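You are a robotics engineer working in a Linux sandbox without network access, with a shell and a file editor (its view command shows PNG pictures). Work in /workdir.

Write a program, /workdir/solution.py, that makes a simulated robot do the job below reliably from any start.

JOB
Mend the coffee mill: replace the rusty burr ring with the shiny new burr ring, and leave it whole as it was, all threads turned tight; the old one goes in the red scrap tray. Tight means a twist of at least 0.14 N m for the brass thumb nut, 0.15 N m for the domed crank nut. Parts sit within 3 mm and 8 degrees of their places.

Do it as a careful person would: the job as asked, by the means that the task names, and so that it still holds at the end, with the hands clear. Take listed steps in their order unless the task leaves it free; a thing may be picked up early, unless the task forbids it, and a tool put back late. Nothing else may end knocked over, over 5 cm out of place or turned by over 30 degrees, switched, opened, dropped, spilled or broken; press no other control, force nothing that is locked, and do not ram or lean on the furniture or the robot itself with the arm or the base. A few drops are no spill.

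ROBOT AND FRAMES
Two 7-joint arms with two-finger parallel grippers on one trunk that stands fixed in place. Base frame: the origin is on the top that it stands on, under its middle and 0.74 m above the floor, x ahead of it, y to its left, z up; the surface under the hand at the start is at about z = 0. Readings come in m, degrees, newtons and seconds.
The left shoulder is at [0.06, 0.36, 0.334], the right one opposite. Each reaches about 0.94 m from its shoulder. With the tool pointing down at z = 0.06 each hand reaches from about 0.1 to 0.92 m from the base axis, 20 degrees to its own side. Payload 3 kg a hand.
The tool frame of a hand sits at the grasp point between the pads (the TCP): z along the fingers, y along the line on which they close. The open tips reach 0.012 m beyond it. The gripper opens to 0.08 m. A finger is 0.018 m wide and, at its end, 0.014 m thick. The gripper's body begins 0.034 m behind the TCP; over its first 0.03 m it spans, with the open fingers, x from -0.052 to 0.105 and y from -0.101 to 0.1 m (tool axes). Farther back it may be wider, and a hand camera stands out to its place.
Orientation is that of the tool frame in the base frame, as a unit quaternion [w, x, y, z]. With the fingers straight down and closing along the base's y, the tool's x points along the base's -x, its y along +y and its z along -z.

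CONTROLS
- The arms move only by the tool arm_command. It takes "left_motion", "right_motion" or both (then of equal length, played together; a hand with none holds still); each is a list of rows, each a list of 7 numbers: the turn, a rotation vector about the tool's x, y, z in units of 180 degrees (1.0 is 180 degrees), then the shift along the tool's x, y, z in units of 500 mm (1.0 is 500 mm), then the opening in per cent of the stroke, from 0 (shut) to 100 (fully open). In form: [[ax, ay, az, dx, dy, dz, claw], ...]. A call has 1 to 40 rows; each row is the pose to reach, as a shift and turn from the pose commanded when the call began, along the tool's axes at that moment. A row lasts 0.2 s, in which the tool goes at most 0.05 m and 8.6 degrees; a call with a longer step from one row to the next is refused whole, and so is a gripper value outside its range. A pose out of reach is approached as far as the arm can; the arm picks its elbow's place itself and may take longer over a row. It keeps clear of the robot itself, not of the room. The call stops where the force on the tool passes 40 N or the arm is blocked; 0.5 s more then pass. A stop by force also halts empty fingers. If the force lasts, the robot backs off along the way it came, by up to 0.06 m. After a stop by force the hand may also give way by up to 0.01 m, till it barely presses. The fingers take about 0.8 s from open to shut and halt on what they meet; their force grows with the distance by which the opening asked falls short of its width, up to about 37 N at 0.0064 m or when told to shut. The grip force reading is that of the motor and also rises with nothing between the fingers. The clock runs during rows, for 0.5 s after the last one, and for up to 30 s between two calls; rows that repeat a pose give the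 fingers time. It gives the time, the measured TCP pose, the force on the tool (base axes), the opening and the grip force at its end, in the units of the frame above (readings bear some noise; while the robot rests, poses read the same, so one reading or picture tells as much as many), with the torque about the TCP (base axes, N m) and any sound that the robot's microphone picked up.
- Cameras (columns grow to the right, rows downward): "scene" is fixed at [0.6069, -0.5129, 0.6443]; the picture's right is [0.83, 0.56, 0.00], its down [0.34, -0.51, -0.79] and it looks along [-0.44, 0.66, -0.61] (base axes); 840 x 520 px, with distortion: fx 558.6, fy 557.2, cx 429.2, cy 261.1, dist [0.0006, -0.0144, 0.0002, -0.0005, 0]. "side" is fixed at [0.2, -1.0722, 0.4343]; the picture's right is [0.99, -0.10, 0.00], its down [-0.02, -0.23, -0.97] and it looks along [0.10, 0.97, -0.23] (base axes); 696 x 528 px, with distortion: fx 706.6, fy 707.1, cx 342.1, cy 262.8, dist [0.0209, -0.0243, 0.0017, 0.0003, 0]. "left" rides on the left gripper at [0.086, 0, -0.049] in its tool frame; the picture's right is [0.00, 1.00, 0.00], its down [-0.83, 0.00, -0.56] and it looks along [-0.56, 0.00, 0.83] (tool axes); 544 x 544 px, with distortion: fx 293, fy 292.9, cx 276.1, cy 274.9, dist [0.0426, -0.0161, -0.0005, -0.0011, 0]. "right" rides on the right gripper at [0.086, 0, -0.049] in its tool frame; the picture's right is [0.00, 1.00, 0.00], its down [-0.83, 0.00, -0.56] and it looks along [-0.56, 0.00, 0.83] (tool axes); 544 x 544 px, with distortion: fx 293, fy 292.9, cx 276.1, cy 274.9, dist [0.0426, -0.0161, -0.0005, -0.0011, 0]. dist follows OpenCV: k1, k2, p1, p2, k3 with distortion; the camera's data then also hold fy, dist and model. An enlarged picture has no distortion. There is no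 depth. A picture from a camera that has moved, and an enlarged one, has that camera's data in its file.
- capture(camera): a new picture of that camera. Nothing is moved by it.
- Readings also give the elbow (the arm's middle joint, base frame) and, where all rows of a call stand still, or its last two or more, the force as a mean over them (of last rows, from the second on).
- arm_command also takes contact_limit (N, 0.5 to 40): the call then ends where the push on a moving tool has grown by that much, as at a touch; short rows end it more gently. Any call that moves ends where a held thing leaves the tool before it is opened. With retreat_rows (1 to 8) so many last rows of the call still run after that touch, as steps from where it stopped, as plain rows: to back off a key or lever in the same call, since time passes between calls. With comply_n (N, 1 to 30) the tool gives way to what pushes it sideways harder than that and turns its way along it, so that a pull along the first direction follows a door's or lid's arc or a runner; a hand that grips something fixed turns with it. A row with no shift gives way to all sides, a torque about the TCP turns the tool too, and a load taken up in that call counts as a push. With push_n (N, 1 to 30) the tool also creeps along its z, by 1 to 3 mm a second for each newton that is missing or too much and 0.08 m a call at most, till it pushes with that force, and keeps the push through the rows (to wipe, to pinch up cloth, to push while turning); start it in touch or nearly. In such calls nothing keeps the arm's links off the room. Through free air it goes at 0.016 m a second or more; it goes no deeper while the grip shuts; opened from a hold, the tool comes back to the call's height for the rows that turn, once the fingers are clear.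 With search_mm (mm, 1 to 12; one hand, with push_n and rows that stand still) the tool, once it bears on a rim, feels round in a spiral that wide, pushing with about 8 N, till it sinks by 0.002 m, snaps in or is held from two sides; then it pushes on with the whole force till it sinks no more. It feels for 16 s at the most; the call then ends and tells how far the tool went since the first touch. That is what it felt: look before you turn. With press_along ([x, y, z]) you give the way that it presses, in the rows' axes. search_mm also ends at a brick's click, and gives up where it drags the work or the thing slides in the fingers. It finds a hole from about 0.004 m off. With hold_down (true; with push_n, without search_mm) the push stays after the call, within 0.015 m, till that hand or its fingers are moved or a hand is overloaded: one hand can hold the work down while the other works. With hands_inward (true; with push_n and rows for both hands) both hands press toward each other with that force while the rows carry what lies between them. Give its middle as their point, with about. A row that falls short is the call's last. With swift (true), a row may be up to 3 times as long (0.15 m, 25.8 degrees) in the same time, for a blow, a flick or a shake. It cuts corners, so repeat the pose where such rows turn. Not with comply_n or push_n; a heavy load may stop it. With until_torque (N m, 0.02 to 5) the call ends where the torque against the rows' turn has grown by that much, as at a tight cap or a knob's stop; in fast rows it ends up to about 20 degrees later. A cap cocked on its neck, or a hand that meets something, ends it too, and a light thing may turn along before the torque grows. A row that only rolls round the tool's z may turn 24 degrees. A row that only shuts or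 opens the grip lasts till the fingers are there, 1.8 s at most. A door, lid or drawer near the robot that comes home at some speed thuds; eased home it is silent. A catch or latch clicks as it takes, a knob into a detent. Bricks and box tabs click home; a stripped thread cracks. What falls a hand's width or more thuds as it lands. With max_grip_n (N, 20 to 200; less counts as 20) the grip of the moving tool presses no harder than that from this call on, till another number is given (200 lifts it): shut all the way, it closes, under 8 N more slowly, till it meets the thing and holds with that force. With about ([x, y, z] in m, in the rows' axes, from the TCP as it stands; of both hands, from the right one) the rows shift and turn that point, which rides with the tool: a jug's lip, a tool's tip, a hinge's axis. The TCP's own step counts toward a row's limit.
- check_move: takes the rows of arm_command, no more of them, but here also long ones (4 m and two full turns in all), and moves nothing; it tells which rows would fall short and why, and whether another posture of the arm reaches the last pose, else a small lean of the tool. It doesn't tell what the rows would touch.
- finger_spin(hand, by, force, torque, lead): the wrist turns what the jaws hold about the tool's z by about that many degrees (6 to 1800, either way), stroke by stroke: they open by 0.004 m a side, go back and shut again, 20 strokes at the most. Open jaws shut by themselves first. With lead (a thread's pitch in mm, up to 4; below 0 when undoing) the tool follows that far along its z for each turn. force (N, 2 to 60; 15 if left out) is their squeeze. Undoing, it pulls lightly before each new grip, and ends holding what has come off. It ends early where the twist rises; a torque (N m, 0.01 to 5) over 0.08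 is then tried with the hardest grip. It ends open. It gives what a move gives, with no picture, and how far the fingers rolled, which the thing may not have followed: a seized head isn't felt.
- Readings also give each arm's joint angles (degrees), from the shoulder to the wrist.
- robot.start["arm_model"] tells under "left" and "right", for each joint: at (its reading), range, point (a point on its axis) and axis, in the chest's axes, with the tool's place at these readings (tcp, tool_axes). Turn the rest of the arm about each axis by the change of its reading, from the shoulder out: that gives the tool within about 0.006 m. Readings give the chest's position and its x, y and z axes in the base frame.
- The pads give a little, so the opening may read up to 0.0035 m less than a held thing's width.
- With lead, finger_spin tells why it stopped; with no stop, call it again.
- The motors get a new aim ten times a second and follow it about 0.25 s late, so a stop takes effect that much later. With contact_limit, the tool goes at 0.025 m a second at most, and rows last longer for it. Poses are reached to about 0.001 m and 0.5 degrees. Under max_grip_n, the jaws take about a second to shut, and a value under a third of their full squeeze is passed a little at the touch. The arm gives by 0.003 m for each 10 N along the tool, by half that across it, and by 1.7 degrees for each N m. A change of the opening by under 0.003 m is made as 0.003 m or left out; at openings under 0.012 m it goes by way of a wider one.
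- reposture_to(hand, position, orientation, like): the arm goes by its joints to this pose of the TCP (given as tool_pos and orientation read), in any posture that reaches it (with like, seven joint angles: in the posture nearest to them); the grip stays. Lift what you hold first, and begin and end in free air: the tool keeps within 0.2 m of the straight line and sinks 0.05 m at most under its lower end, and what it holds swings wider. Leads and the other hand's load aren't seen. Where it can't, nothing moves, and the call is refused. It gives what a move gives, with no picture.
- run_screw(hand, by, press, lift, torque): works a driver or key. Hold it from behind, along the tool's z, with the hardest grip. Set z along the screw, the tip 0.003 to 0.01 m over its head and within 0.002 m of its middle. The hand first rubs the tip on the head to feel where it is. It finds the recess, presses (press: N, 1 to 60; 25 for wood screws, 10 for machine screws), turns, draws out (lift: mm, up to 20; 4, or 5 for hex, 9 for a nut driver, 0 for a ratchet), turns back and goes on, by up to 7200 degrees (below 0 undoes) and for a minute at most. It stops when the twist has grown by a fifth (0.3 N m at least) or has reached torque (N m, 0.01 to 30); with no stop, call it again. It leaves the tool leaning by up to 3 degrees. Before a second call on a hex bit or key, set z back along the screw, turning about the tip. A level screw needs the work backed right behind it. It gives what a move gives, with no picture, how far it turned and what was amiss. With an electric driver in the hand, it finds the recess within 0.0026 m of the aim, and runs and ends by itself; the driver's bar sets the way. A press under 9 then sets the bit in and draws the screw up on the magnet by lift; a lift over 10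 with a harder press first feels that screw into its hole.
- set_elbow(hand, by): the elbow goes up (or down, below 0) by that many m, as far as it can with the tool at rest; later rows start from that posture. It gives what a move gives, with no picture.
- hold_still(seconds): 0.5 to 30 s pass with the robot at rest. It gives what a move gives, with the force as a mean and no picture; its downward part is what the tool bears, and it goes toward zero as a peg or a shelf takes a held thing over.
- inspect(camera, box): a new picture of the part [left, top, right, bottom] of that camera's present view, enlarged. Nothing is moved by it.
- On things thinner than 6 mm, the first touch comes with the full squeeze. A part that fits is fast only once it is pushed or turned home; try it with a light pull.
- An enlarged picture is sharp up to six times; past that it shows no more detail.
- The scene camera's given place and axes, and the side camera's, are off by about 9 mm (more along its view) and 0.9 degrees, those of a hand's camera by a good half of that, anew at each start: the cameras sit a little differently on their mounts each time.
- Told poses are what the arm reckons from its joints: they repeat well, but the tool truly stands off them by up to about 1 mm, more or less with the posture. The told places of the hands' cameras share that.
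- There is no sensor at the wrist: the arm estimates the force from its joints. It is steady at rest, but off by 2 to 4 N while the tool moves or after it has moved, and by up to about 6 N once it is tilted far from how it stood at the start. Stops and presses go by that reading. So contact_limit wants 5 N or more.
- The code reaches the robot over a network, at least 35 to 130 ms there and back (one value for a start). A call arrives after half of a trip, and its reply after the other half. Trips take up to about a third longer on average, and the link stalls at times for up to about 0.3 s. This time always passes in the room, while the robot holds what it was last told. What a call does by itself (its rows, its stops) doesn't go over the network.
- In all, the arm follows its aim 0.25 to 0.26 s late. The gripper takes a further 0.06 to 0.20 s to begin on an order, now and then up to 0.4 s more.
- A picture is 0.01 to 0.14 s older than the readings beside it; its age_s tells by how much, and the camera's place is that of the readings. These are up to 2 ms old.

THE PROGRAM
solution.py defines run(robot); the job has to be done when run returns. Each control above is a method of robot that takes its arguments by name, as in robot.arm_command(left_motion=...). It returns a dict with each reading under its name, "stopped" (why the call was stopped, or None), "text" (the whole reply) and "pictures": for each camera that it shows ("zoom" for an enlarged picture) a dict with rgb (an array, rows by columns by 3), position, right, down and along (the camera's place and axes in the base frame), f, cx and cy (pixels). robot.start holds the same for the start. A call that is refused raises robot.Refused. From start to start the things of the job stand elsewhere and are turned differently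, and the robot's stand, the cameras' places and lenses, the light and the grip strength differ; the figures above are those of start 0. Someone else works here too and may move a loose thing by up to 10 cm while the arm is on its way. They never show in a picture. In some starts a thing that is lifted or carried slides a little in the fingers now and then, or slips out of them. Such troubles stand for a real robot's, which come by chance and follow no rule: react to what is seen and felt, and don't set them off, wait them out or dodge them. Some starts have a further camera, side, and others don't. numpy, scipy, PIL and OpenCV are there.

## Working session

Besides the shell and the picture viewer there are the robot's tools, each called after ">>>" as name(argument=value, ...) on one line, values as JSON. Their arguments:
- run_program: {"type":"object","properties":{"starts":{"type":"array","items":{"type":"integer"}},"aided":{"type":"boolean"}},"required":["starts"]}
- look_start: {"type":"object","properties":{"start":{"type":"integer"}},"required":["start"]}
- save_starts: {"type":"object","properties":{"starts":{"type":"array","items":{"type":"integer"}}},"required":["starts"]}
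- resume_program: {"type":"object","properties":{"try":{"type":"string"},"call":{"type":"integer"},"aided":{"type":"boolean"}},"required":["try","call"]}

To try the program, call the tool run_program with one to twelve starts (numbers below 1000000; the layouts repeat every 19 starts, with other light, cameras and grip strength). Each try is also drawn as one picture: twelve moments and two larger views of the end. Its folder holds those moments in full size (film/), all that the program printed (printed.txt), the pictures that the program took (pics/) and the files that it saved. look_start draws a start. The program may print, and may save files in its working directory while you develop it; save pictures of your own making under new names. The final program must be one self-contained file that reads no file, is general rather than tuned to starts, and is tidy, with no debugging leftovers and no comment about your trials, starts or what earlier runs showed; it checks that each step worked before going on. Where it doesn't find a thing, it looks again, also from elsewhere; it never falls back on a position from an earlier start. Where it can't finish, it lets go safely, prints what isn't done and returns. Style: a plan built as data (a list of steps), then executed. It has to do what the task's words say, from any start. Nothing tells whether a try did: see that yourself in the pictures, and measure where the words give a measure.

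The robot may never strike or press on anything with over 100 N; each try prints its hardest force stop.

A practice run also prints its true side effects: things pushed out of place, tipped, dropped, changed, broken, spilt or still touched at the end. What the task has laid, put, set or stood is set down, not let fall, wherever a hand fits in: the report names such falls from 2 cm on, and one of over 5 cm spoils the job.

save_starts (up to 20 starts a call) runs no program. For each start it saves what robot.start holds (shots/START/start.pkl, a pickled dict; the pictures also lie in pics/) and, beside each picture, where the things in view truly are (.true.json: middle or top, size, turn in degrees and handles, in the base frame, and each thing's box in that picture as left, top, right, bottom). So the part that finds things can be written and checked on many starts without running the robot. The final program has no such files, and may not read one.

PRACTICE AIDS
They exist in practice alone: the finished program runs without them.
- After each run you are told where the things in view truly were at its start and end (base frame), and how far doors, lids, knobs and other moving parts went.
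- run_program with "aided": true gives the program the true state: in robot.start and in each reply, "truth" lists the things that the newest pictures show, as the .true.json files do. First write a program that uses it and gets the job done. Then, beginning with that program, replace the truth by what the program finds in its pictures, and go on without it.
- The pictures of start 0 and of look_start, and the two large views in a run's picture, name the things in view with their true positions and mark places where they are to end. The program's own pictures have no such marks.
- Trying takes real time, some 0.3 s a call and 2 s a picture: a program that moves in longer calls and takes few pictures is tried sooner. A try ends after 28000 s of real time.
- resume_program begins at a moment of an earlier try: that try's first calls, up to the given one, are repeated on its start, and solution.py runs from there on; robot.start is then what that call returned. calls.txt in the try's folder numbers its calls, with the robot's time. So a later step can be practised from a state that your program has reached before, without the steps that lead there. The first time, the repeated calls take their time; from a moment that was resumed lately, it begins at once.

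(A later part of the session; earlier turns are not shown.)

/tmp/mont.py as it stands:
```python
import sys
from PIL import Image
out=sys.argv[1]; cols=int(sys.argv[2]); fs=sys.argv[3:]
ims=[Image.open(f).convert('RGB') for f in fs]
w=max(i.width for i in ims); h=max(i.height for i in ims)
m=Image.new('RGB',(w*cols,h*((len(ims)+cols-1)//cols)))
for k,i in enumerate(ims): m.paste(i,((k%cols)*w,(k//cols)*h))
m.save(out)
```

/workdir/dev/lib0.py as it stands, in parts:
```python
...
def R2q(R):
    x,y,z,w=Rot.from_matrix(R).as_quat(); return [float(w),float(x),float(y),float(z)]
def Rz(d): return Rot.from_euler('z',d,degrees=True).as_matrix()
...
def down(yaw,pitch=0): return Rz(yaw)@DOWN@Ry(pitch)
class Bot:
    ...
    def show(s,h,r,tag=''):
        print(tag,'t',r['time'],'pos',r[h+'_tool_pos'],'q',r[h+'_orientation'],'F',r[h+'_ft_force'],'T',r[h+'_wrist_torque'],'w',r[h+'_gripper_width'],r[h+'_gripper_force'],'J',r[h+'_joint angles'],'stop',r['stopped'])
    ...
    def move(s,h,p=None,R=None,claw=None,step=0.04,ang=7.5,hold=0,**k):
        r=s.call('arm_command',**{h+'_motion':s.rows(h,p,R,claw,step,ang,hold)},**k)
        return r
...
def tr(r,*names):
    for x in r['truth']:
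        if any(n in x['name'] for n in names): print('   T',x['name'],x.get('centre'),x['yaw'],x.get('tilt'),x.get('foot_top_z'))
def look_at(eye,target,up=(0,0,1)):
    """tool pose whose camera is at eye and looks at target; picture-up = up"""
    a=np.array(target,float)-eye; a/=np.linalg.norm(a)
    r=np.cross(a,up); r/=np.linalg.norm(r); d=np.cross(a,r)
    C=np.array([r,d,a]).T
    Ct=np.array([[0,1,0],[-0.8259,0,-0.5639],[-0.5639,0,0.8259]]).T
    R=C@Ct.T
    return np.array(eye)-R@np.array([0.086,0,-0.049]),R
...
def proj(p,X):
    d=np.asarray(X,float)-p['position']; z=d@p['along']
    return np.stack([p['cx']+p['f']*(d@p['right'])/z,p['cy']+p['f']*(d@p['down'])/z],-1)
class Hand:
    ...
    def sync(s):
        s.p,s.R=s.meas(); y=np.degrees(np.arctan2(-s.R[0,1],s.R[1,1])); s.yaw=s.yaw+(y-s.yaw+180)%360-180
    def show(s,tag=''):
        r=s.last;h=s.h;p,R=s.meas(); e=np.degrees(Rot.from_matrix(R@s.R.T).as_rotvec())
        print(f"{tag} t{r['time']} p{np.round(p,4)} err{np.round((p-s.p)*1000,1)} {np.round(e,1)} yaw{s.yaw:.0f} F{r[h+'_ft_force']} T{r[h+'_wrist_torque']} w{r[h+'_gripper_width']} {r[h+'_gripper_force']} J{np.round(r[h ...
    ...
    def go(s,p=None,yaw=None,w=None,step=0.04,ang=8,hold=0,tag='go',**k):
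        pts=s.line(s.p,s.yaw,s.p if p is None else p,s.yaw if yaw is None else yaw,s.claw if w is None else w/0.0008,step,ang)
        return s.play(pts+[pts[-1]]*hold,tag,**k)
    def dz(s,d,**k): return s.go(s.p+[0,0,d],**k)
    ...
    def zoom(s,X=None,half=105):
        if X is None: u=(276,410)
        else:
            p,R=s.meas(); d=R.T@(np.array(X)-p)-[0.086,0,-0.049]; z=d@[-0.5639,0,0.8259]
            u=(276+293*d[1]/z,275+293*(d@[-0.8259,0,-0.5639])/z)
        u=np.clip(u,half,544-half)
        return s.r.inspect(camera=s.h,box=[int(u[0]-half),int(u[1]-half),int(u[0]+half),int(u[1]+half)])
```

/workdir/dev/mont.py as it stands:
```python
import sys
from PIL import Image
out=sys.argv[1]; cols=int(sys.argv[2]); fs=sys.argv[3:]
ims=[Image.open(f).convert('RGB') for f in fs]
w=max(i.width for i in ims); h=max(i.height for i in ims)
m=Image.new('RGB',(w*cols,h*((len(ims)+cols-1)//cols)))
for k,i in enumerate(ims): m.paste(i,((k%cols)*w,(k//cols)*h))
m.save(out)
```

>>> run_program(starts=[3], aided=true)

```text
start 3: the program ran to its end; ended at 74 s after 12 calls; force stops 0; side effects: cm top is still touched; picture: runs/008_start3/film.png
truly, at the start (base frame, m): coffee mill box middle [0.275, 0.17, 0.087], turned -64.0 degrees; grounds drawer middle [0.26, 0.163, 0.031], turned -64.0 degrees; shiny new burr ring middle [0.262, -0.001, 0.011], turned 11.0 degrees; copper hopper middle [0.275, 0.17, 0.118], turned -19.0 degrees; mill crank middle [0.292, 0.134, 0.166], turned -64.0 degrees; brass thumb nut middle [0.339, 0.148, 0.103], turned -64.0 degrees; brass thumb nut middle [0.211, 0.192, 0.103], turned -64.0 degrees; domed crank nut middle [0.275, 0.17, 0.171], turned -64.0 degrees; rusty burr ring middle [0.275, 0.17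, 0.093], turned -64.0 degrees; scrap top [0.176, -0.197, 0.004], turned -63.0 degrees; leaflet middle [0.49, 0.045, 0.133], turned -92.0 degrees
truly, at the end (base frame, m): coffee mill box middle [0.275, 0.17, 0.087], turned -64.0 degrees; grounds drawer middle [0.26, 0.163, 0.031], turned -64.0 degrees; shiny new burr ring middle [0.262, -0.001, 0.011], turned 11.0 degrees; copper hopper middle [0.275, 0.17, 0.118], turned -19.0 degrees; mill crank middle [0.292, 0.133, 0.163], turned -64.0 degrees; brass thumb nut middle [0.339, 0.148, 0.103], turned -64.0 degrees; brass thumb nut middle [0.211, 0.192, 0.103], turned -64.0 degrees; domed crank nut middle [0.274, 0.17, 0.182], turned -144.0 degrees; rusty burr ring middle [0.275, 0.17, 0.093], turned -64.0 degrees; scrap top [0.176, -0.197, 0.004], turned -63.0 degrees; leaflet middle [0.49, 0.045, 0.133], turned -92.0 degrees; red scrap tray middle [0.176, -0.197, 0.011], turned -63.0 degrees
6, 24, 116, -3, 58, 60]  
go t6.8 p[0.2746 0.1705 0.1735] err[-0.4  0.5 -0.5] [-0.1  0.1  0.1] yaw10 F[1.0, -2.6, 2.1] T[0.09, 0.07, 0.03] w0.0321 0.1 J[46, 18, 22, 122, -10, 42, 64]  
strokes t16.5 p[0.2751 0.1699 0.1752] err[ 0.1 -0.1  0.2] [ 0.1  0.2 -0.7] yaw10 F[-1.2, -2.1, 0.9] T[0.1, -0.24, -0.14] w0.03 0.0 J[48, 17, 21, 122, -9, 42, 64]  
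   T coffee mill box [0.275, 0.17, 0.087] -64.0 0 [0.0, 0.174]
   T domed crank nut [0.275, 0.17, 0.172] -64.0 0 [0.162, 0.181]
strokes t26.1 p[0.2748 0.1702 0.1766] err[-0.2  0.2  0.6] [ 0.2  0.1 -0.2] yaw10 F[0.8, -4.8, 0.0] T[0.44, 0.13, 0.08] w0.03 0.1 J[48, 17, 20, 122, -8, 42, 64]  
   T coffee mill box [0.275, 0.17, 0.087] -64.0 0 [0.0, 0.174]
   T domed crank nut [0.275, 0.17, 0.173] -63.0 0 [0.163, 0.182]
strokes t35.6 p[0.2746 0.1706 0.1767] err[-0.4  0.6 -0.3] [ 0.1  0.  -0.4] yaw10 F[0.8, -0.7, 1.2] T[-0.05, 0.06, -0.03] w0.03 0.0 J[49, 17, 20, 122, -8, 42, 64]  
   T coffee mill box [0.275, 0.17, 0.087] -64.0 0 [0.0, 0.174]
   T domed crank nut [0.275, 0.17, 0.174] -64.0 0 [0.164, 0.183]
strokes t45.2 p[0.2745 0.1706 0.1779] err[-0.5  0.6 -0.1] [ 0.1  0.  -0.6] yaw10 F[1.5, -2.1, -0.2] T[0.18, 0.11, -0.11] w0.03 0.1 J[49, 17, 20, 122, -8, 42, 64]  
   T coffee mill box [0.275, 0.17, 0.087] -64.0 0 [0.0, 0.174]
   T domed crank nut [0.275, 0.17, 0.175] -64.0 0 [0.165, 0.184]
strokes t54.8 p[0.2745 0.1705 0.1791] err[-0.5  0.5  0.1] [ 0.1 -0.1 -0.6] yaw10 F[1.4, -1.4, 1.0] T[0.16, 0.16, -0.18] w0.03 0.1 J[49, 17, 20, 122, -8, 42, 64]  
   T coffee mill box [0.275, 0.17, 0.087] -64.0 0 [0.0, 0.174]
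   T domed crank nut [0.275, 0.17, 0.176] -63.0 0 [0.166, 0.185]
strokes t64.3 p[0.2747 0.17   0.1799] err[-0.3  0.  -0.1] [ 0.  -0.2 -0.4] yaw10 F[0.6, -3.6, 0.7] T[0.22, -0.08, -0.01] w0.03 0.0 J[49, 17, 20, 122, -8, 42, 64]  
   T coffee mill box [0.275, 0.17, 0.087] -64.0 0 [0.0, 0.174]
   T domed crank nut [0.275, 0.17, 0.177] -64.0 0 [0.167, 0.186]
spin t74.2 p[0.2745 0.1698 0.1853] err[0. 0. 0.] [0. 0. 0.] yaw-70 F[-0.8, -1.9, -2.1] T[0.12, -0.04, -0.1] w0.023 20.2 J[7, 33, 65, 120, -39, 52, -196] it has come off its thread and is still held fingers rolled: -280.0 | strokes: 2 | stopped: it has come off its thread and is stil
fingers rolled: -280.0 | strokes: 2 | stopped: it has come off its thread and is still held
   T coffee mill box [0.275, 0.17, 0.087] -64.0 0 [0.0, 0.174]
   T mill crank [0.292, 0.133, 0.163] -64.0 5 [0.141, 0.186]
   T domed crank nut [0.274, 0.17, 0.182] -144.0 0 [0.172, 0.191]
```

```bash
cd /workdir; cat runs/007*/printed.txt
```

```text
cat: 'runs/007*/printed.txt': No such file or directory
```

```bash
cd /workdir; ls runs dev; cat runs/008_start3/calls.txt; P=runs/008_start3/pics; python3 dev/mont.py /tmp/b.png 2 $P/*zoom.png
```

```text
dev:
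lib0.py
mont.py

runs:
002_start9
003_start3
004_start3
005_start3
006_start0
008_start3
1 2.3 s arm_command
2 5.2 s arm_command
3 6.8 s arm_command
4 16.5 s arm_command
5 26.1 s arm_command
6 35.6 s arm_command
7 45.2 s arm_command
8 54.8 s arm_command
9 64.3 s arm_command
10 64.3 s inspect
11 74.2 s finger_spin
12 74.3 s inspect
```

View /tmp/b.png

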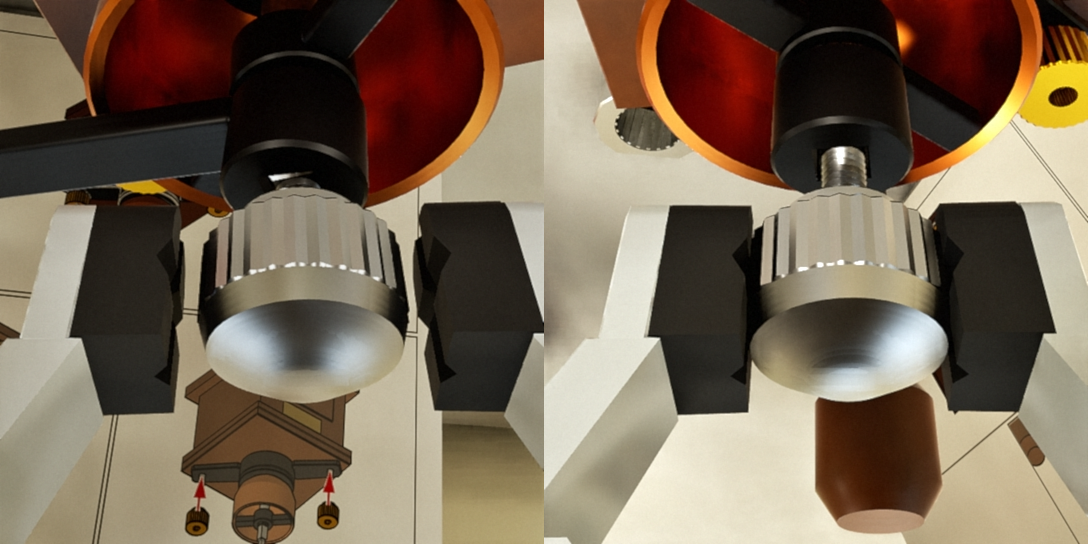

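```bash
cd /workdir; cat >> dev/lib0.py <<'E'
def fixed_zoom(robot,cam,X,half):
    S=robot.capture(camera=cam)['pictures'][cam]; u=proj(S,X); H_,W_=S['rgb'].shape[:2]; hy=half*H_/W_
    return robot.inspect(camera=cam,box=[int(u[0]-half),int(u[1]-hy),int(u[0]+half),int(u[1]+hy)])
E
cat dev/lib0.py > solution.py; cat >> solution.py <<'E'
def run(robot):
    H=Hand(robot,'right'); H.yaw=290; H.sync(); H.claw=25
    c=np.array([0.275,0.170,0])
    H.dz(0.04); H.go(c+[0,0,0.25],120); H.zoom()
    P=np.array([0.32,-0.08,0])
    H.go(P+[0,0,0.25],90); H.go(P+[0,0,0.025]); H.go(P+[0,0,0.008],step=0.003,contact_limit=6); tr(H.last,'crank nut')
    H.go(w=0.04); H.dz(0.04); H.zoom(P+[0,0,0.01],70); tr(H.last,'crank nut')
    H.go(P+[0,0,0.25]);
    fixed_zoom(robot,'side',c+[0,0,0.12],60)
    for yaw in (20,110,200):
        H.go(c+[0,0,0.21],yaw,w=0.08); H.zoom(c+[0,0,0.12],150)
    # low side view of the crank
    d=Rz(-64)@[1,0,0]; n=Rz(-154)@[1,0,0]
    H.go(c+[0,-0.2,0.3],26)
    b=Bot(robot); b.last=H.last
    p,R=look_at(c+d*0.035+n*0.16+[0,0,0.2],c+d*0.035+[0,0,0.15])
    print(p); b.move('right',p+[0,0,0.05],R); b.move('right',p,R); H.last=b.last; H.zoom(c+d*0.035+[0,0,0.14],140)
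    b.move('right',c+[0,-0.1,0.3],down(60))
E
```

```text
(no output)
```

>>> resume_program(try="008_start3", call=11, aided=true)

```text
start 3: the program ran to its end; ended at 112 s after 23 calls; force stops 1, the hardest at 40 N; side effects: none; picture: runs/009_start3/film.png
truly, at the start (base frame, m): coffee mill box middle [0.275, 0.17, 0.087], turned -64.0 degrees; grounds drawer middle [0.26, 0.163, 0.031], turned -64.0 degrees; shiny new burr ring middle [0.262, -0.001, 0.011], turned 11.0 degrees; copper hopper middle [0.275, 0.17, 0.118], turned -19.0 degrees; mill crank middle [0.292, 0.134, 0.166], turned -64.0 degrees; brass thumb nut middle [0.339, 0.148, 0.103], turned -64.0 degrees; brass thumb nut middle [0.211, 0.192, 0.103], turned -64.0 degrees; domed crank nut middle [0.275, 0.17, 0.171], turned -64.0 degrees; rusty burr ring middle [0.275, 0.17, 0.093], turned -64.0 degrees; scrap top [0.176, -0.197, 0.004], turned -63.0 degrees; leaflet middle [0.49, 0.045, 0.133], turned -92.0 degrees
truly, at the end (base frame, m): coffee mill box middle [0.275, 0.17, 0.087], turned -64.0 degrees; grounds drawer middle [0.26, 0.163, 0.031], turned -64.0 degrees; shiny new burr ring middle [0.262, -0.001, 0.011], turned 11.0 degrees; copper hopper middle [0.275, 0.17, 0.118], turned -19.0 degrees; mill crank middle [0.292, 0.133, 0.163], turned -64.0 degrees; brass thumb nut middle [0.339, 0.148, 0.103], turned -64.0 degrees; brass thumb nut middle [0.211, 0.192, 0.103], turned -64.0 degrees; domed crank nut middle [0.32, -0.08, 0.01], turned 16.0 degrees; rusty burr ring middle [0.275, 0.17, 0.093], turned -64.0 degrees; scrap top [0.176, -0.197, 0.004], turned -63.0 degrees; leaflet middle [0.492, 0.046, 0.133], turned -92.0 degrees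; red scrap tray middle [0.176, -0.197, 0.011], turned -63.0 degrees
go t75.2 p[0.2742 0.1695 0.2258] err[-0.5 -0.2  0.6] [-0.1 -0.1 -0. ] yaw290 F[0.5, -1.5, -0.1] T[0.07, 0.03, -0.23] w0.023 20.0 J[2, 30, 70, 119, -35, 56, -198]  
go t80.2 p[0.2746 0.1699 0.25  ] err[-0.4 -0.1  0. ] [-0.1  0.2  0.3] yaw120 F[1.0, -0.9, 0.5] T[-0.02, 0.18, -0.13] w0.023 20.2 J[24, 13, 45, 119, -12, 52, -44]  
go t82.4 p[ 0.3196 -0.0801  0.2503] err[-0.4 -0.1  0.3] [-0.1  0.1  0.1] yaw90 F[-0.2, -1.4, -1.8] T[0.02, 0.07, -0.13] w0.023 20.0 J[17, -26, 31, 154, 17, 49, -56]  
go t84.1 p[ 0.3199 -0.0804  0.0258] err[-0.1 -0.4  0.8] [0.  0.2 0.1] yaw90 F[1.4, -1.5, 1.4] T[-0.06, 0.09, 0.1] w0.023 20.0 J[23, 20, 15, 154, -39, 8, -14]  
go t86.0 p[ 0.3198 -0.0801  0.0134] err[0. 0. 0.] [0. 0. 0.] yaw90 F[0.8, -1.4, 1.3] T[0.1, -0.02, -0.07] w0.023 20.5 J[27, 22, 11, 153, -42, 6, -12] stopped in row 6 (right hand): the force on the tool passed its limit at 40 N (the readings are from after the stop); the commanded pose is now the measured one 
   T domed crank nut [0.32, -0.08, 0.01] 16.0 0 [0.0, 0.019]
go t87.8 p[ 0.3198 -0.0801  0.0134] err[0. 0. 0.] [ 0.  0. -0.] yaw90 F[1.2, -1.3, 1.8] T[0.05, 0.0, -0.06] w0.0399 0.1 J[26, 23, 11, 153, -42, 6, -12]  
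go t88.5 p[ 0.3196 -0.0803  0.0528] err[-0.2 -0.2 -0.6] [ 0.1 -0.1 -0. ] yaw90 F[0.7, 0.4, 0.8] T[-0.26, 0.05, -0.2] w0.0399 0.0 J[16, 14, 24, 157, -31, 12, -20]  
   T domed crank nut [0.32, -0.08, 0.01] 16.0 0 [0.0, 0.019]
go t90.2 p[ 0.3186 -0.0802  0.2496] err[-1.4 -0.2 -0.4] [ 0.  -0.3  0.1] yaw90 F[0.3, -2.6, -1.6] T[0.24, 0.0, -0.23] w0.0399 0.1 J[14, -27, 35, 155, 20, 49, -58]  
go t92.7 p[0.2736 0.1706 0.2096] err[-1.4  0.6 -0.4] [ 0.  -0.2  0. ] yaw20 F[-0.8, -0.9, -1.0] T[-0.05, -0.24, -0.15] w0.0799 0.1 J[18, 20, 52, 120, -22, 49, 63]  
go t95.7 p[0.2744 0.1699 0.21  ] err[-0.6 -0.1  0. ] [ 0.2 -0.4  0.4] yaw110 F[0.7, -2.9, 0.3] T[0.15, -0.04, 0.0] w0.0799 0.1 J[4, 31, 68, 120, -36, 54, -18]  
go t98.7 p[0.274  0.1701 0.2101] err[-1.   0.1  0.1] [ 0.2 -0.1  0.3] yaw200 F[0.5, -1.0, -0.2] T[-0.06, -0.05, -0.15] w0.0799 0.0 J[-2, 46, 79, 118, -52, 63, -99]  
go t103.8 p[ 0.2733 -0.0304  0.2994] err[-1.7 -0.4 -0.6] [-0.1 -0.5 -0.2] yaw26 F[2.6, 0.2, 0.2] T[-0.22, 0.24, -0.14] w0.0799 0.2 J[-74, 36, 134, 148, -29, 62, 54]  
[0.21122287 0.09995275 0.13204321]
```

```bash
cd /workdir; D=$(ls -d runs/* | tail -1); echo $D; cat $D/printed.txt; python3 dev/mont.py /tmp/b.png 3 $D/pics/*zoom.png
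```

```text
runs/009_start3
go t75.2 p[0.2742 0.1695 0.2258] err[-0.5 -0.2  0.6] [-0.1 -0.1 -0. ] yaw290 F[0.5, -1.5, -0.1] T[0.07, 0.03, -0.23] w0.023 20.0 J[2, 30, 70, 119, -35, 56, -198]  
go t80.2 p[0.2746 0.1699 0.25  ] err[-0.4 -0.1  0. ] [-0.1  0.2  0.3] yaw120 F[1.0, -0.9, 0.5] T[-0.02, 0.18, -0.13] w0.023 20.2 J[24, 13, 45, 119, -12, 52, -44]  
go t82.4 p[ 0.3196 -0.0801  0.2503] err[-0.4 -0.1  0.3] [-0.1  0.1  0.1] yaw90 F[-0.2, -1.4, -1.8] T[0.02, 0.07, -0.13] w0.023 20.0 J[17, -26, 31, 154, 17, 49, -56]  
go t84.1 p[ 0.3199 -0.0804  0.0258] err[-0.1 -0.4  0.8] [0.  0.2 0.1] yaw90 F[1.4, -1.5, 1.4] T[-0.06, 0.09, 0.1] w0.023 20.0 J[23, 20, 15, 154, -39, 8, -14]  
go t86.0 p[ 0.3198 -0.0801  0.0134] err[0. 0. 0.] [0. 0. 0.] yaw90 F[0.8, -1.4, 1.3] T[0.1, -0.02, -0.07] w0.023 20.5 J[27, 22, 11, 153, -42, 6, -12] stopped in row 6 (right hand): the force on the tool passed its limit at 40 N (the readings are from after the stop); the commanded pose is now the measured one 
   T domed crank nut [0.32, -0.08, 0.01] 16.0 0 [0.0, 0.019]
go t87.8 p[ 0.3198 -0.0801  0.0134] err[0. 0. 0.] [ 0.  0. -0.] yaw90 F[1.2, -1.3, 1.8] T[0.05, 0.0, -0.06] w0.0399 0.1 J[26, 23, 11, 153, -42, 6, -12]  
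go t88.5 p[ 0.3196 -0.0803  0.0528] err[-0.2 -0.2 -0.6] [ 0.1 -0.1 -0. ] yaw90 F[0.7, 0.4, 0.8] T[-0.26, 0.05, -0.2] w0.0399 0.0 J[16, 14, 24, 157, -31, 12, -20]  
   T domed crank nut [0.32, -0.08, 0.01] 16.0 0 [0.0, 0.019]
go t90.2 p[ 0.3186 -0.0802  0.2496] err[-1.4 -0.2 -0.4] [ 0.  -0.3  0.1] yaw90 F[0.3, -2.6, -1.6] T[0.24, 0.0, -0.23] w0.0399 0.1 J[14, -27, 35, 155, 20, 49, -58]  
go t92.7 p[0.2736 0.1706 0.2096] err[-1.4  0.6 -0.4] [ 0.  -0.2  0. ] yaw20 F[-0.8, -0.9, -1.0] T[-0.05, -0.24, -0.15] w0.0799 0.1 J[18, 20, 52, 120, -22, 49, 63]  
go t95.7 p[0.2744 0.1699 0.21  ] err[-0.6 -0.1  0. ] [ 0.2 -0.4  0.4] yaw110 F[0.7, -2.9, 0.3] T[0.15, -0.04, 0.0] w0.0799 0.1 J[4, 31, 68, 120, -36, 54, -18]  
go t98.7 p[0.274  0.1701 0.2101] err[-1.   0.1  0.1] [ 0.2 -0.1  0.3] yaw200 F[0.5, -1.0, -0.2] T[-0.06, -0.05, -0.15] w0.0799 0.0 J[-2, 46, 79, 118, -52, 63, -99]  
go t103.8 p[ 0.2733 -0.0304  0.2994] err[-1.7 -0.4 -0.6] [-0.1 -0.5 -0.2] yaw26 F[2.6, 0.2, 0.2] T[-0.22, 0.24, -0.14] w0.0799 0.2 J[-74, 36, 134, 148, -29, 62, 54]  
[0.21122287 0.09995275 0.13204321]
```

View /tmp/b.png

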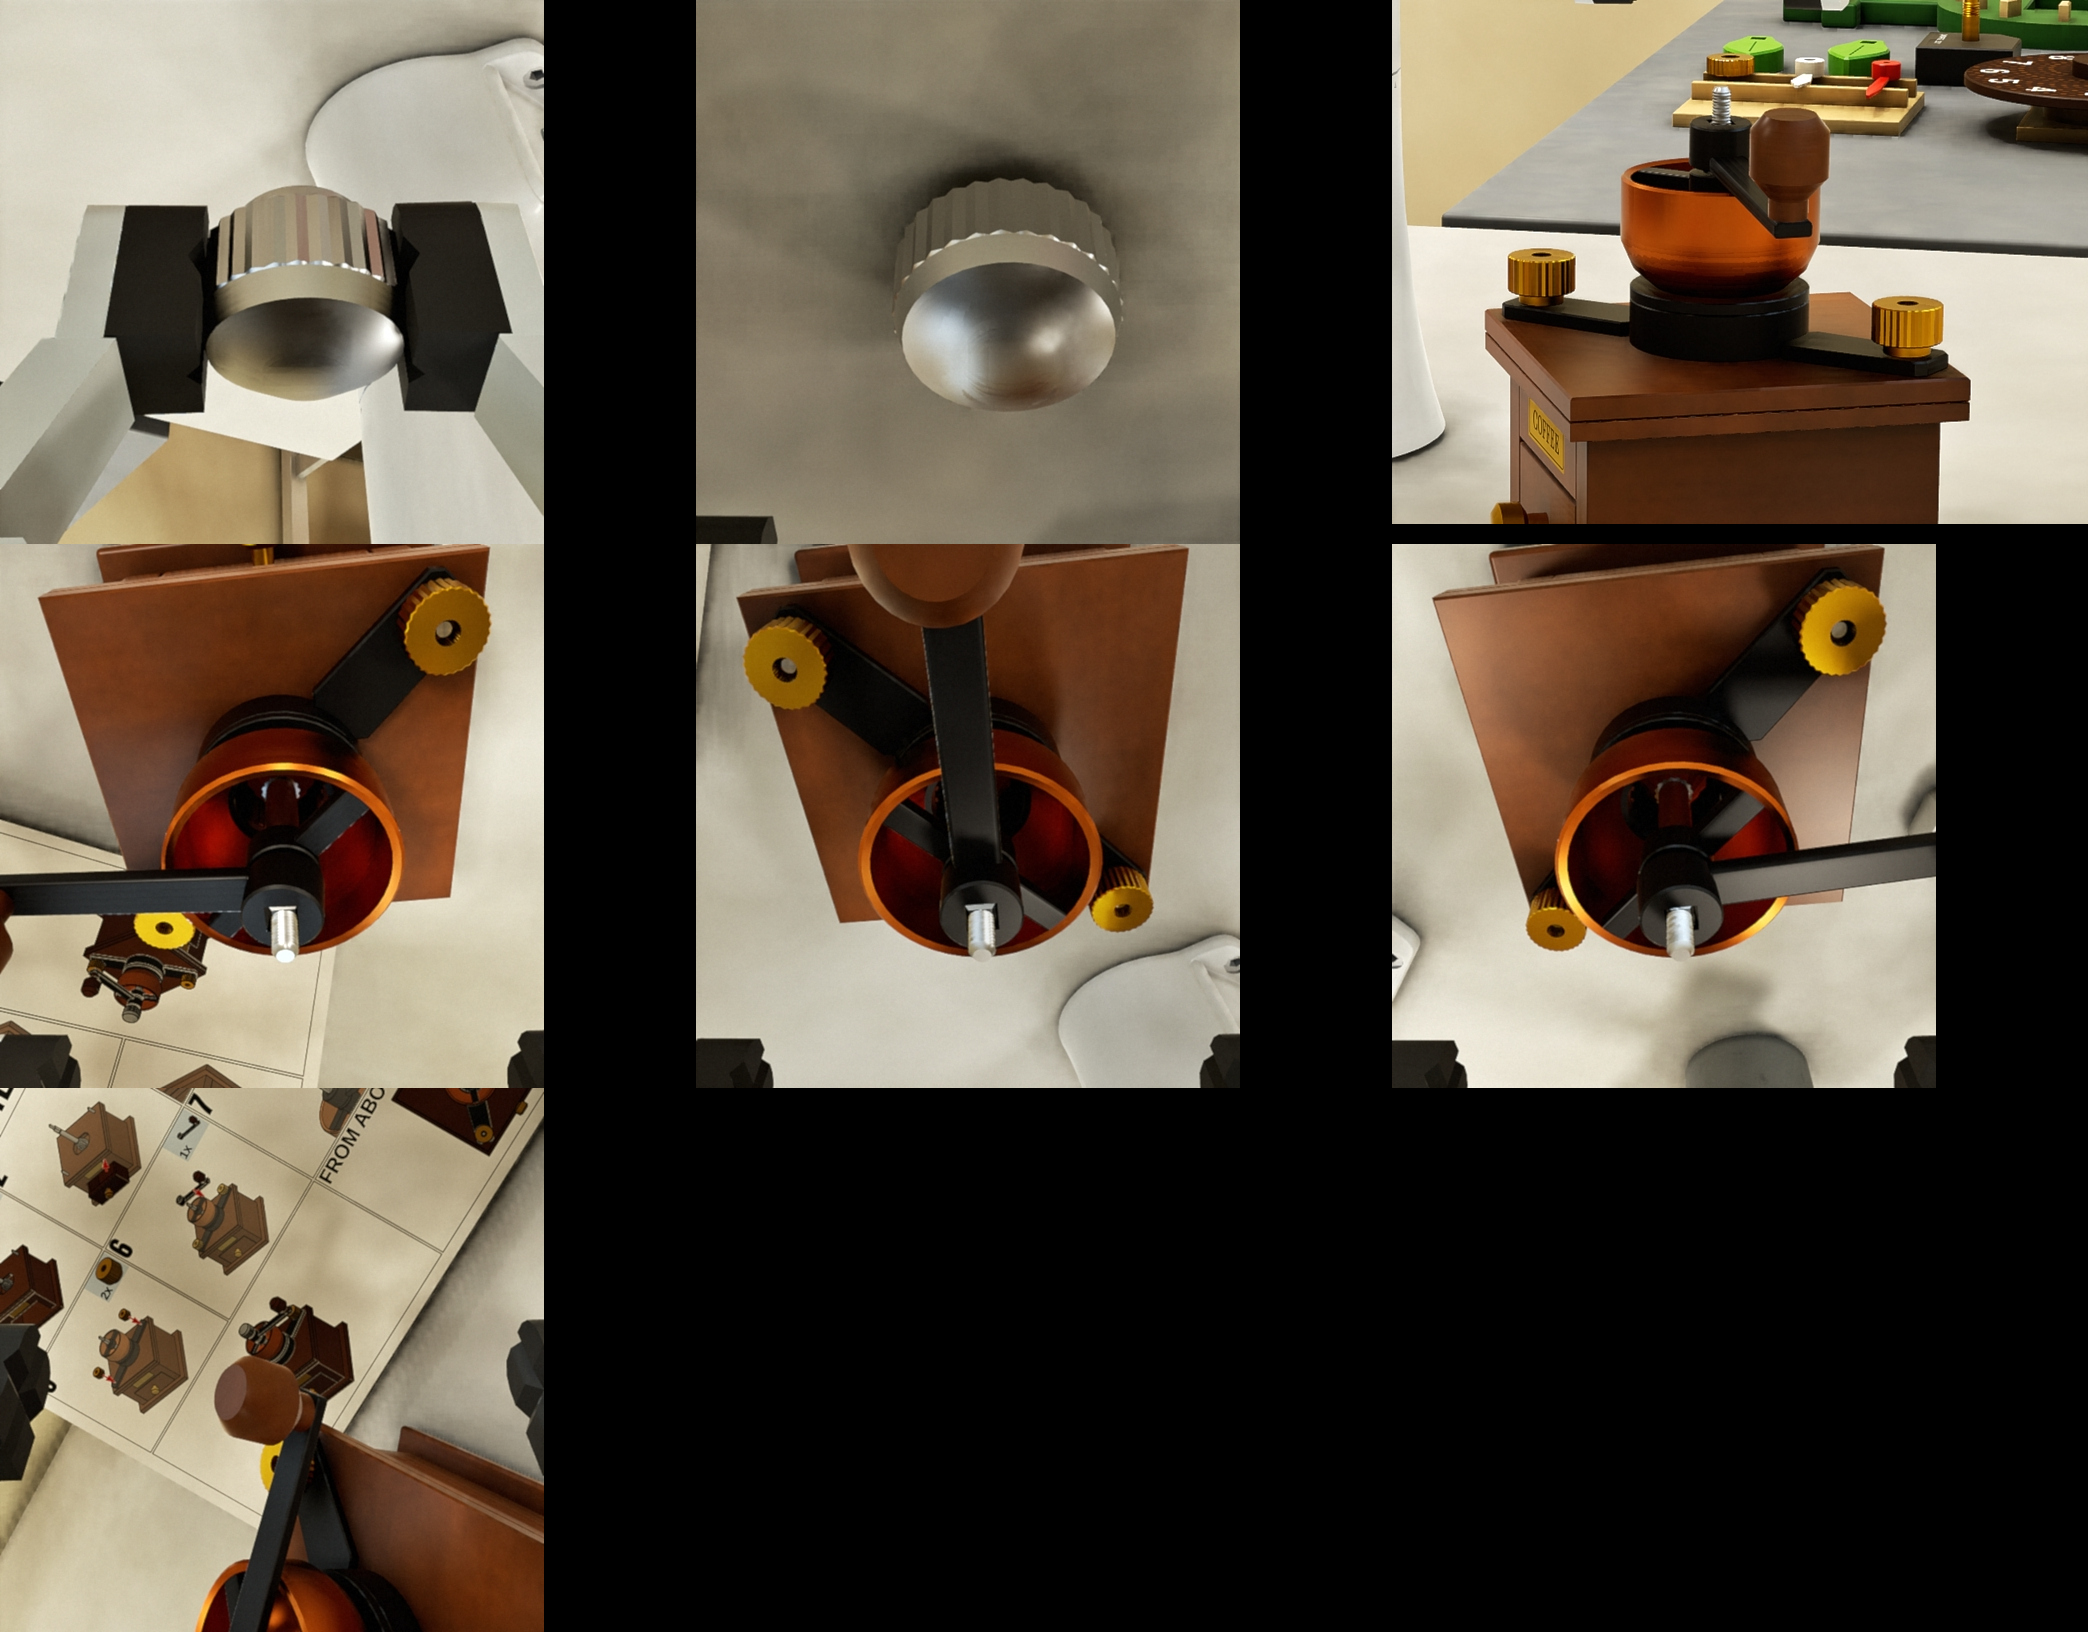

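```bash
cd /workdir; cat >> dev/lib0.py <<'E'
class Kin:
    def __init__(s,start,h):
        m=start['arm_model'][h]; s.at=np.radians(m['at']); s.rng=np.radians(m['range'])
        C=np.array(start['chest axes']).T; o=np.array(start['chest position'])
        s.pt=np.array(m['point'])@C.T+o; s.ax=np.array(m['axis'])@C.T; s.ax/=np.linalg.norm(s.ax,axis=1)[:,None]
        s.tcp=C@m['tcp']+o; s.Rt=C@np.array(m['tool_axes']).T
    def fk(s,q):
        R=np.eye(3);t=np.zeros(3);P=[];A=[]
        for i in range(7):
            P.append(R@s.pt[i]+t);A.append(R@s.ax[i])
            Ri=Rot.from_rotvec(s.ax[i]*(q[i]-s.at[i])).as_matrix()
            t=t+R@(s.pt[i]-Ri@s.pt[i]); R=R@Ri
        return R@s.tcp+t,R@s.Rt,np.array(P),np.array(A)
    def ik(s,p,R,q0,j3=None,it=100):
        q=np.array(q0,float)
        if j3 is not None: q[2]=j3
        for _ in range(it):
            x,Rx_,P,A=s.fk(q); e=np.r_[p-x,0.3*Rot.from_matrix(R@Rx_.T).as_rotvec()]
            if np.linalg.norm(e)<1e-4: return q
            J=np.r_[np.cross(A,x-P).T,0.3*A.T]
            if j3 is not None: J[:,2]=0
            d=J.T@np.linalg.solve(J@J.T+1e-4*np.eye(6),e); d*=min(1,0.3/np.abs(d).max())
            q=np.clip(q+d,s.rng[:,0],s.rng[:,1])
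        return None
E
cat dev/lib0.py > solution.py; cat >> solution.py <<'E'
def run(robot):
    L=Hand(robot,'left'); H=Hand(robot,'right'); K=Kin(robot.start,'right')
    L.go([0.35,0.62,0.45],0)
    def el(): print('     elbow',H.last['right_elbow'],'head',H.last.get('head pan, tilt'))
    c=np.array([0.275,0.170,0.3])
    H.go(c,20); el()
    H.go(hold=10); el()
    for y in (110,200,110,20): H.go(yaw=y); el()
    for y in (200,20): H.go(yaw=y,ang=23.9); el()
    for z in (0.25,0.3,0.25): H.go([c[0],c[1],z],step=0.005); el()
    for P in ([0.3,-0.1,0.25],[0.275,0.17,0.25],[0.3,-0.1,0.25],[0.275,0.17,0.25]): H.go(P,60); el()
    q=K.ik(np.array([0.3,-0.1,0.25]),down(100),np.radians([45,0,0,130,0,50,-50]),0.0); print(np.degrees(q))
    H.last=robot.reposture_to(hand='right',position=[0.3,-0.1,0.25],orientation=R2q(down(100)),like=np.degrees(q).tolist()); H.p=np.array([0.3,-0.1,0.25]);H.yaw=100;H.R=down(100); H.show('repo'); el()
    H.go([0.3,-0.1,0.1]); el()
    H.go([0.3,-0.1,0.25]); el()
    H.go([0.275,0.17,0.25]); el()
    H.last=robot.set_elbow(hand='right',by=0.2); H.show('elbow'); el()
E
```

```text
(no output)
```

>>> run_program(starts=[3])

```text
start 3: the program ran to its end; ended at 47 s after 21 calls; force stops 0; side effects: none; picture: runs/010_start3/film.png
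truly, at the start (base frame, m): coffee mill box middle [0.275, 0.17, 0.087], turned -64.0 degrees; grounds drawer middle [0.26, 0.163, 0.031], turned -64.0 degrees; shiny new burr ring middle [0.262, -0.001, 0.011], turned 11.0 degrees; copper hopper middle [0.275, 0.17, 0.118], turned -19.0 degrees; mill crank middle [0.292, 0.134, 0.166], turned -64.0 degrees; brass thumb nut middle [0.339, 0.148, 0.103], turned -64.0 degrees; brass thumb nut middle [0.211, 0.192, 0.103], turned -64.0 degrees; domed crank nut middle [0.275, 0.17, 0.171], turned -64.0 degrees; rusty burr ring middle [0.275, 0.17, 0.093], turned -64.0 degrees; scrap top [0.176, -0.197, 0.004], turned -63.0 degrees; leaflet middle [0.49, 0.045, 0.133], turned -92.0 degrees
truly, at the end (base frame, m): coffee mill box middle [0.275, 0.17, 0.087], turned -64.0 degrees; grounds drawer middle [0.26, 0.163, 0.031], turned -64.0 degrees; shiny new burr ring middle [0.262, -0.001, 0.011], turned 11.0 degrees; copper hopper middle [0.275, 0.17, 0.118], turned -19.0 degrees; mill crank middle [0.292, 0.134, 0.166], turned -64.0 degrees; brass thumb nut middle [0.339, 0.148, 0.103], turned -64.0 degrees; brass thumb nut middle [0.211, 0.192, 0.103], turned -64.0 degrees; domed crank nut middle [0.275, 0.17, 0.171], turned -64.0 degrees; rusty burr ring middle [0.275, 0.17, 0.093], turned -64.0 degrees; scrap top [0.176, -0.197, 0.004], turned -63.0 degrees; leaflet middle [0.49, 0.045, 0.133], turned -92.0 degrees
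.131, -0.245, 0.631] head None
go t28.4 p[0.2751 0.1697 0.3001] err[ 0.1 -0.3  0.1] [-0.1 -0.   0. ] yaw20 F[-0.2, -2.0, -0.3] T[0.06, -0.07, -0.18] w0.0799 0.0 J[42, 7, 27, 116, -4, 58, 50]  
     elbow [0.116, -0.2588, 0.64] head None
go t31.0 p[0.2753 0.1703 0.2498] err[ 0.3  0.3 -0.2] [-0.1 -0.   0. ] yaw20 F[0.8, -0.4, 0.5] T[-0.05, -0.02, 0.05] w0.0799 0.0 J[42, 10, 26, 119, -6, 52, 52]  
     elbow [0.131, -0.2451, 0.631] head None
go t33.1 p[ 0.2996 -0.1002  0.2495] err[-0.4 -0.2 -0.5] [0.  0.2 0. ] yaw60 F[1.2, -0.8, 2.6] T[-0.09, 0.23, -0.07] w0.0799 0.1 J[40, -28, 7, 160, 5, 48, -16]  
     elbow [-0.005, -0.402, 0.6512] head None
go t35.1 p[0.2748 0.1701 0.2497] err[-0.2  0.1 -0.3] [-0.2  0.1 -0.1] yaw60 F[1.0, -0.8, 2.2] T[0.04, -0.16, -0.06] w0.0799 0.0 J[47, 10, 22, 119, -5, 52, 11]  
     elbow [0.128, -0.243, 0.6309] head None
go t37.0 p[ 0.2997 -0.1003  0.2499] err[-0.3 -0.3 -0.1] [0.3 0.2 0. ] yaw60 F[-0.4, -0.8, -1.6] T[-0.21, 0.1, -0.08] w0.0799 0.0 J[40, -28, 7, 160, 5, 48, -16]  
     elbow [-0.0061, -0.4019, 0.651] head None
go t39.2 p[0.2746 0.1705 0.2503] err[-0.4  0.5  0.3] [-0.1  0.2  0. ] yaw60 F[0.9, -3.2, -1.2] T[0.16, -0.15, -0.25] w0.0799 0.0 J[47, 10, 22, 119, -5, 52, 11]  
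     elbow [0.127, -0.244, 0.6319] head None
[ 4.72513417e+01 -2.79975985e+01  0.00000000e+00  1.59861917e+02
  3.92492327e-04  4.81326899e+01 -5.27397212e+01]
repo t41.4 p[ 0.2995 -0.0999  0.25  ] err[-0.5  0.1  0. ] [ 0.1 -0.1 -0. ] yaw100 F[0.9, -1.4, 1.3] T[0.08, 0.09, -0.04] w0.0799 0.2 J[47, -28, 0, 160, 0, 48, -53]  
     elbow [0.008, -0.4149, 0.6519] head None
go t42.8 p[ 0.3002 -0.0994  0.0997] err[ 0.2  0.6 -0.3] [-0.2 -0.  -0.1] yaw100 F[-0.5, -3.0, 1.6] T[0.19, -0.11, 0.1] w0.0799 0.1 J[46, -1, 1, 164, 0, 17, -52]  
     elbow [0.1128, -0.3031, 0.6511] head None
go t44.1 p[ 0.2996 -0.1003  0.25  ] err[-0.4 -0.3  0. ] [ 0.2 -0.1 -0. ] yaw100 F[-0.3, -2.7, -1.4] T[0.12, -0.12, -0.24] w0.0799 0.1 J[46, -28, 1, 160, 1, 48, -53]  
     elbow [0.0051, -0.414, 0.6521] head None
go t46.1 p[0.2746 0.171  0.2504] err[-0.4  1.   0.4] [-0.2 -0.  -0.1] yaw100 F[1.5, -3.4, 0.9] T[0.24, -0.11, -0.14] w0.0799 0.1 J[53, 10, 15, 119, -3, 52, -30]  
     elbow [0.1221, -0.2411, 0.6318] head None
elbow t47.0 p[0.2749 0.1701 0.2503] err[-0.1  0.1  0.3] [ 0.  -0.2 -0.2] yaw100 F[1.8, -2.9, 1.0] T[0.21, -0.04, -0.12] w0.0799 0.1 J[53, 10, 15, 119, -3, 51, -30]  right hand out of reach, approached as far as the arm can:
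     elbow [0.121, -0.242, 0.632] head None
```

```bash
cd /workdir; D=$(ls -d runs/* | tail -1); echo $D; cat $D/printed.txt | sed 's/ F\[.*J\[/ J[/'
```

```text
runs/010_start3
go t1.6 p[0.3496 0.6205 0.4497] err[-0.4  0.5 -0.3] [-0.1 -0.1  0. ] yaw0 J[-25, -32, -13, 132, -7, 80, -35]  
go t4.4 p[0.2746 0.17   0.2997] err[-0.4  0.  -0.3] [-0.2 -0.3  0.1] yaw20 J[45, 6, 24, 116, -4, 58, 50]  
     elbow [0.1151, -0.2579, 0.64] head None
go t7.1 p[0.2749 0.1699 0.2997] err[-0.1 -0.1 -0.3] [-0.1 -0.2  0. ] yaw20 J[45, 6, 24, 116, -3, 58, 50]  
     elbow [0.115, -0.259, 0.6399] head None
go t10.1 p[0.275  0.1699 0.2997] err[ 0.  -0.1 -0.3] [0.  0.  0.2] yaw110 J[40, 7, 29, 116, -4, 58, -40]  
     elbow [0.118, -0.26, 0.6391] head None
go t13.0 p[0.2746 0.1702 0.3   ] err[-0.4  0.2  0. ] [-0.1 -0.1  0.1] yaw200 J[34, 7, 35, 116, -5, 58, -129]  
     elbow [0.1221, -0.2611, 0.6389] head None
go t16.0 p[0.2748 0.1699 0.3   ] err[-0.2 -0.1  0. ] [-0.   0.2 -0.2] yaw110 J[39, 7, 30, 116, -4, 58, -39]  
     elbow [0.1179, -0.2598, 0.6389] head None
go t19.0 p[0.2751 0.17   0.2997] err[ 0.1  0.  -0.3] [ 0.  -0.2 -0.2] yaw20 J[43, 6, 26, 116, -4, 58, 50]  
     elbow [0.116, -0.2591, 0.64] head None
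go t21.1 p[0.2749 0.1707 0.2998] err[-0.1  0.7 -0.2] [-0.2 -0.   0.5] yaw200 J[32, 8, 37, 116, -5, 59, -129]  
     elbow [0.124, -0.261, 0.6389] head None
go t23.3 p[0.2748 0.1701 0.3   ] err[-0.2  0.1  0. ] [-0.1 -0.  -0.7] yaw20 J[42, 7, 27, 116, -4, 58, 51]  
     elbow [0.116, -0.2589, 0.64] head None
go t25.9 p[0.2751 0.1705 0.2503] err[0.1 0.5 0.3] [-0.1 -0.   0. ] yaw20 J[42, 10, 26, 119, -6, 52, 52]  
     elbow [0.131, -0.245, 0.631] head None
go t28.4 p[0.2751 0.1697 0.3001] err[ 0.1 -0.3  0.1] [-0.1 -0.   0. ] yaw20 J[42, 7, 27, 116, -4, 58, 50]  
     elbow [0.116, -0.2588, 0.64] head None
go t31.0 p[0.2753 0.1703 0.2498] err[ 0.3  0.3 -0.2] [-0.1 -0.   0. ] yaw20 J[42, 10, 26, 119, -6, 52, 52]  
     elbow [0.131, -0.2451, 0.631] head None
go t33.1 p[ 0.2996 -0.1002  0.2495] err[-0.4 -0.2 -0.5] [0.  0.2 0. ] yaw60 J[40, -28, 7, 160, 5, 48, -16]  
     elbow [-0.005, -0.402, 0.6512] head None
go t35.1 p[0.2748 0.1701 0.2497] err[-0.2  0.1 -0.3] [-0.2  0.1 -0.1] yaw60 J[47, 10, 22, 119, -5, 52, 11]  
     elbow [0.128, -0.243, 0.6309] head None
go t37.0 p[ 0.2997 -0.1003  0.2499] err[-0.3 -0.3 -0.1] [0.3 0.2 0. ] yaw60 J[40, -28, 7, 160, 5, 48, -16]  
     elbow [-0.0061, -0.4019, 0.651] head None
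go t39.2 p[0.2746 0.1705 0.2503] err[-0.4  0.5  0.3] [-0.1  0.2  0. ] yaw60 J[47, 10, 22, 119, -5, 52, 11]  
     elbow [0.127, -0.244, 0.6319] head None
[ 4.72513417e+01 -2.79975985e+01  0.00000000e+00  1.59861917e+02
  3.92492327e-04  4.81326899e+01 -5.27397212e+01]
repo t41.4 p[ 0.2995 -0.0999  0.25  ] err[-0.5  0.1  0. ] [ 0.1 -0.1 -0. ] yaw100 J[47, -28, 0, 160, 0, 48, -53]  
     elbow [0.008, -0.4149, 0.6519] head None
go t42.8 p[ 0.3002 -0.0994  0.0997] err[ 0.2  0.6 -0.3] [-0.2 -0.  -0.1] yaw100 J[46, -1, 1, 164, 0, 17, -52]  
     elbow [0.1128, -0.3031, 0.6511] head None
go t44.1 p[ 0.2996 -0.1003  0.25  ] err[-0.4 -0.3  0. ] [ 0.2 -0.1 -0. ] yaw100 J[46, -28, 1, 160, 1, 48, -53]  
     elbow [0.0051, -0.414, 0.6521] head None
go t46.1 p[0.2746 0.171  0.2504] err[-0.4  1.   0.4] [-0.2 -0.  -0.1] yaw100 J[53, 10, 15, 119, -3, 52, -30]  
     elbow [0.1221, -0.2411, 0.6318] head None
elbow t47.0 p[0.2749 0.1701 0.2503] err[-0.1  0.1  0.3] [ 0.  -0.2 -0.2] yaw100 J[53, 10, 15, 119, -3, 51, -30]  right hand out of reach, approached as far as the arm can:
     elbow [0.121, -0.242, 0.632] head None
```

```bash
cd /workdir; cat >> dev/lib0.py <<'E'
def repo(H,K,p,yaw):
    p=np.array(p,float); sh=K.pt[0]; az=np.degrees(np.arctan2(p[1]-sh[1],p[0]-sh[0])); sg=1 if H.h=='right' else -1
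    q=K.ik(p,down(yaw),np.radians([sg*az,0,0,130,0,50,sg*(az-yaw)]),0.0)
    H.last=H.r.reposture_to(hand=H.h,position=p.tolist(),orientation=R2q(down(yaw)),like=np.degrees(q).tolist()); H.p=p;H.yaw=yaw;H.R=down(yaw); H.show('repo')
import pickle
def kin(h): return Kin(pickle.load(open('/workdir/shots/3/start.pkl','rb')),h)
E
python3 - <<'E'
import pickle
s=pickle.load(open('/workdir/shots/3/start.pkl','rb'))
d={k:s[k] for k in ['arm_model','chest axes','chest position']}
t=open('/workdir/dev/lib0.py').read()
t=t.replace("import pickle\ndef kin(h): return Kin(pickle.load(open('/workdir/shots/3/start.pkl','rb')),h)","def kin(h): return Kin(%r,h)"%d)
open('/workdir/dev/lib0.py','w').write(t)
E
cat dev/lib0.py > solution.py; cat >> solution.py <<'E'
def run(robot):
    H=Hand(robot,'right'); H.yaw=290; H.sync(); H.claw=25; K=kin('right')
    c=np.array([0.275,0.170,0])
    H.dz(0.06)
    P=np.array([0.32,-0.08,0]); repo(H,K,P+[0,0,0.25],90)
    H.go(P+[0,0,0.02]); H.go(P+[0,0,0.012],step=0.0015,contact_limit=6); tr(H.last,'crank nut')
    H.go(w=0.04); H.go(P+[0,0,0.25])
    H.go(c+[0,0,0.22],116,w=0.035); H.go(c+[0,0,0.161],step=0.02); H.zoom()
    H.go(w=0.0); tr(H.last,'mill crank','box'); H.zoom()
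    H.dz(0.015,step=0.003); tr(H.last,'mill crank','box'); H.dz(0.07); H.zoom(H.p+H.R[:,0]*0.03,200); tr(H.last,'mill crank','box')
    P=np.array([0.17,0.0,0]); H.go(P+[0,0,0.24],130); H.go(P+[0,0,0.026]); tr(H.last,'mill crank')
    H.go(P+[0,0,0.012],step=0.0015,contact_limit=6); tr(H.last,'mill crank'); H.go(w=0.035); H.dz(0.06);  H.zoom(P+H.R[:,0]*0.03,170); tr(H.last,'mill crank')
    H.go(P+[0,0,0.24])
    B=c+Rz(161)@[0.068,0,0]
    H.go(B+[0,0,0.24],135,w=0.032); H.go(B+[0,0,0.15]); H.zoom(B+[0,0,0.11],120); H.go(B+[0,0,0.114],step=0.01); H.zoom()
    for z,y in ((0.114,187),(0.111,135),(0.108,187),(0.105,135)):
        H.go(B+[0,0,z]); H.go(yaw=y,ang=4); tr(H.last,'box')
E
```

```text
(no output)
```

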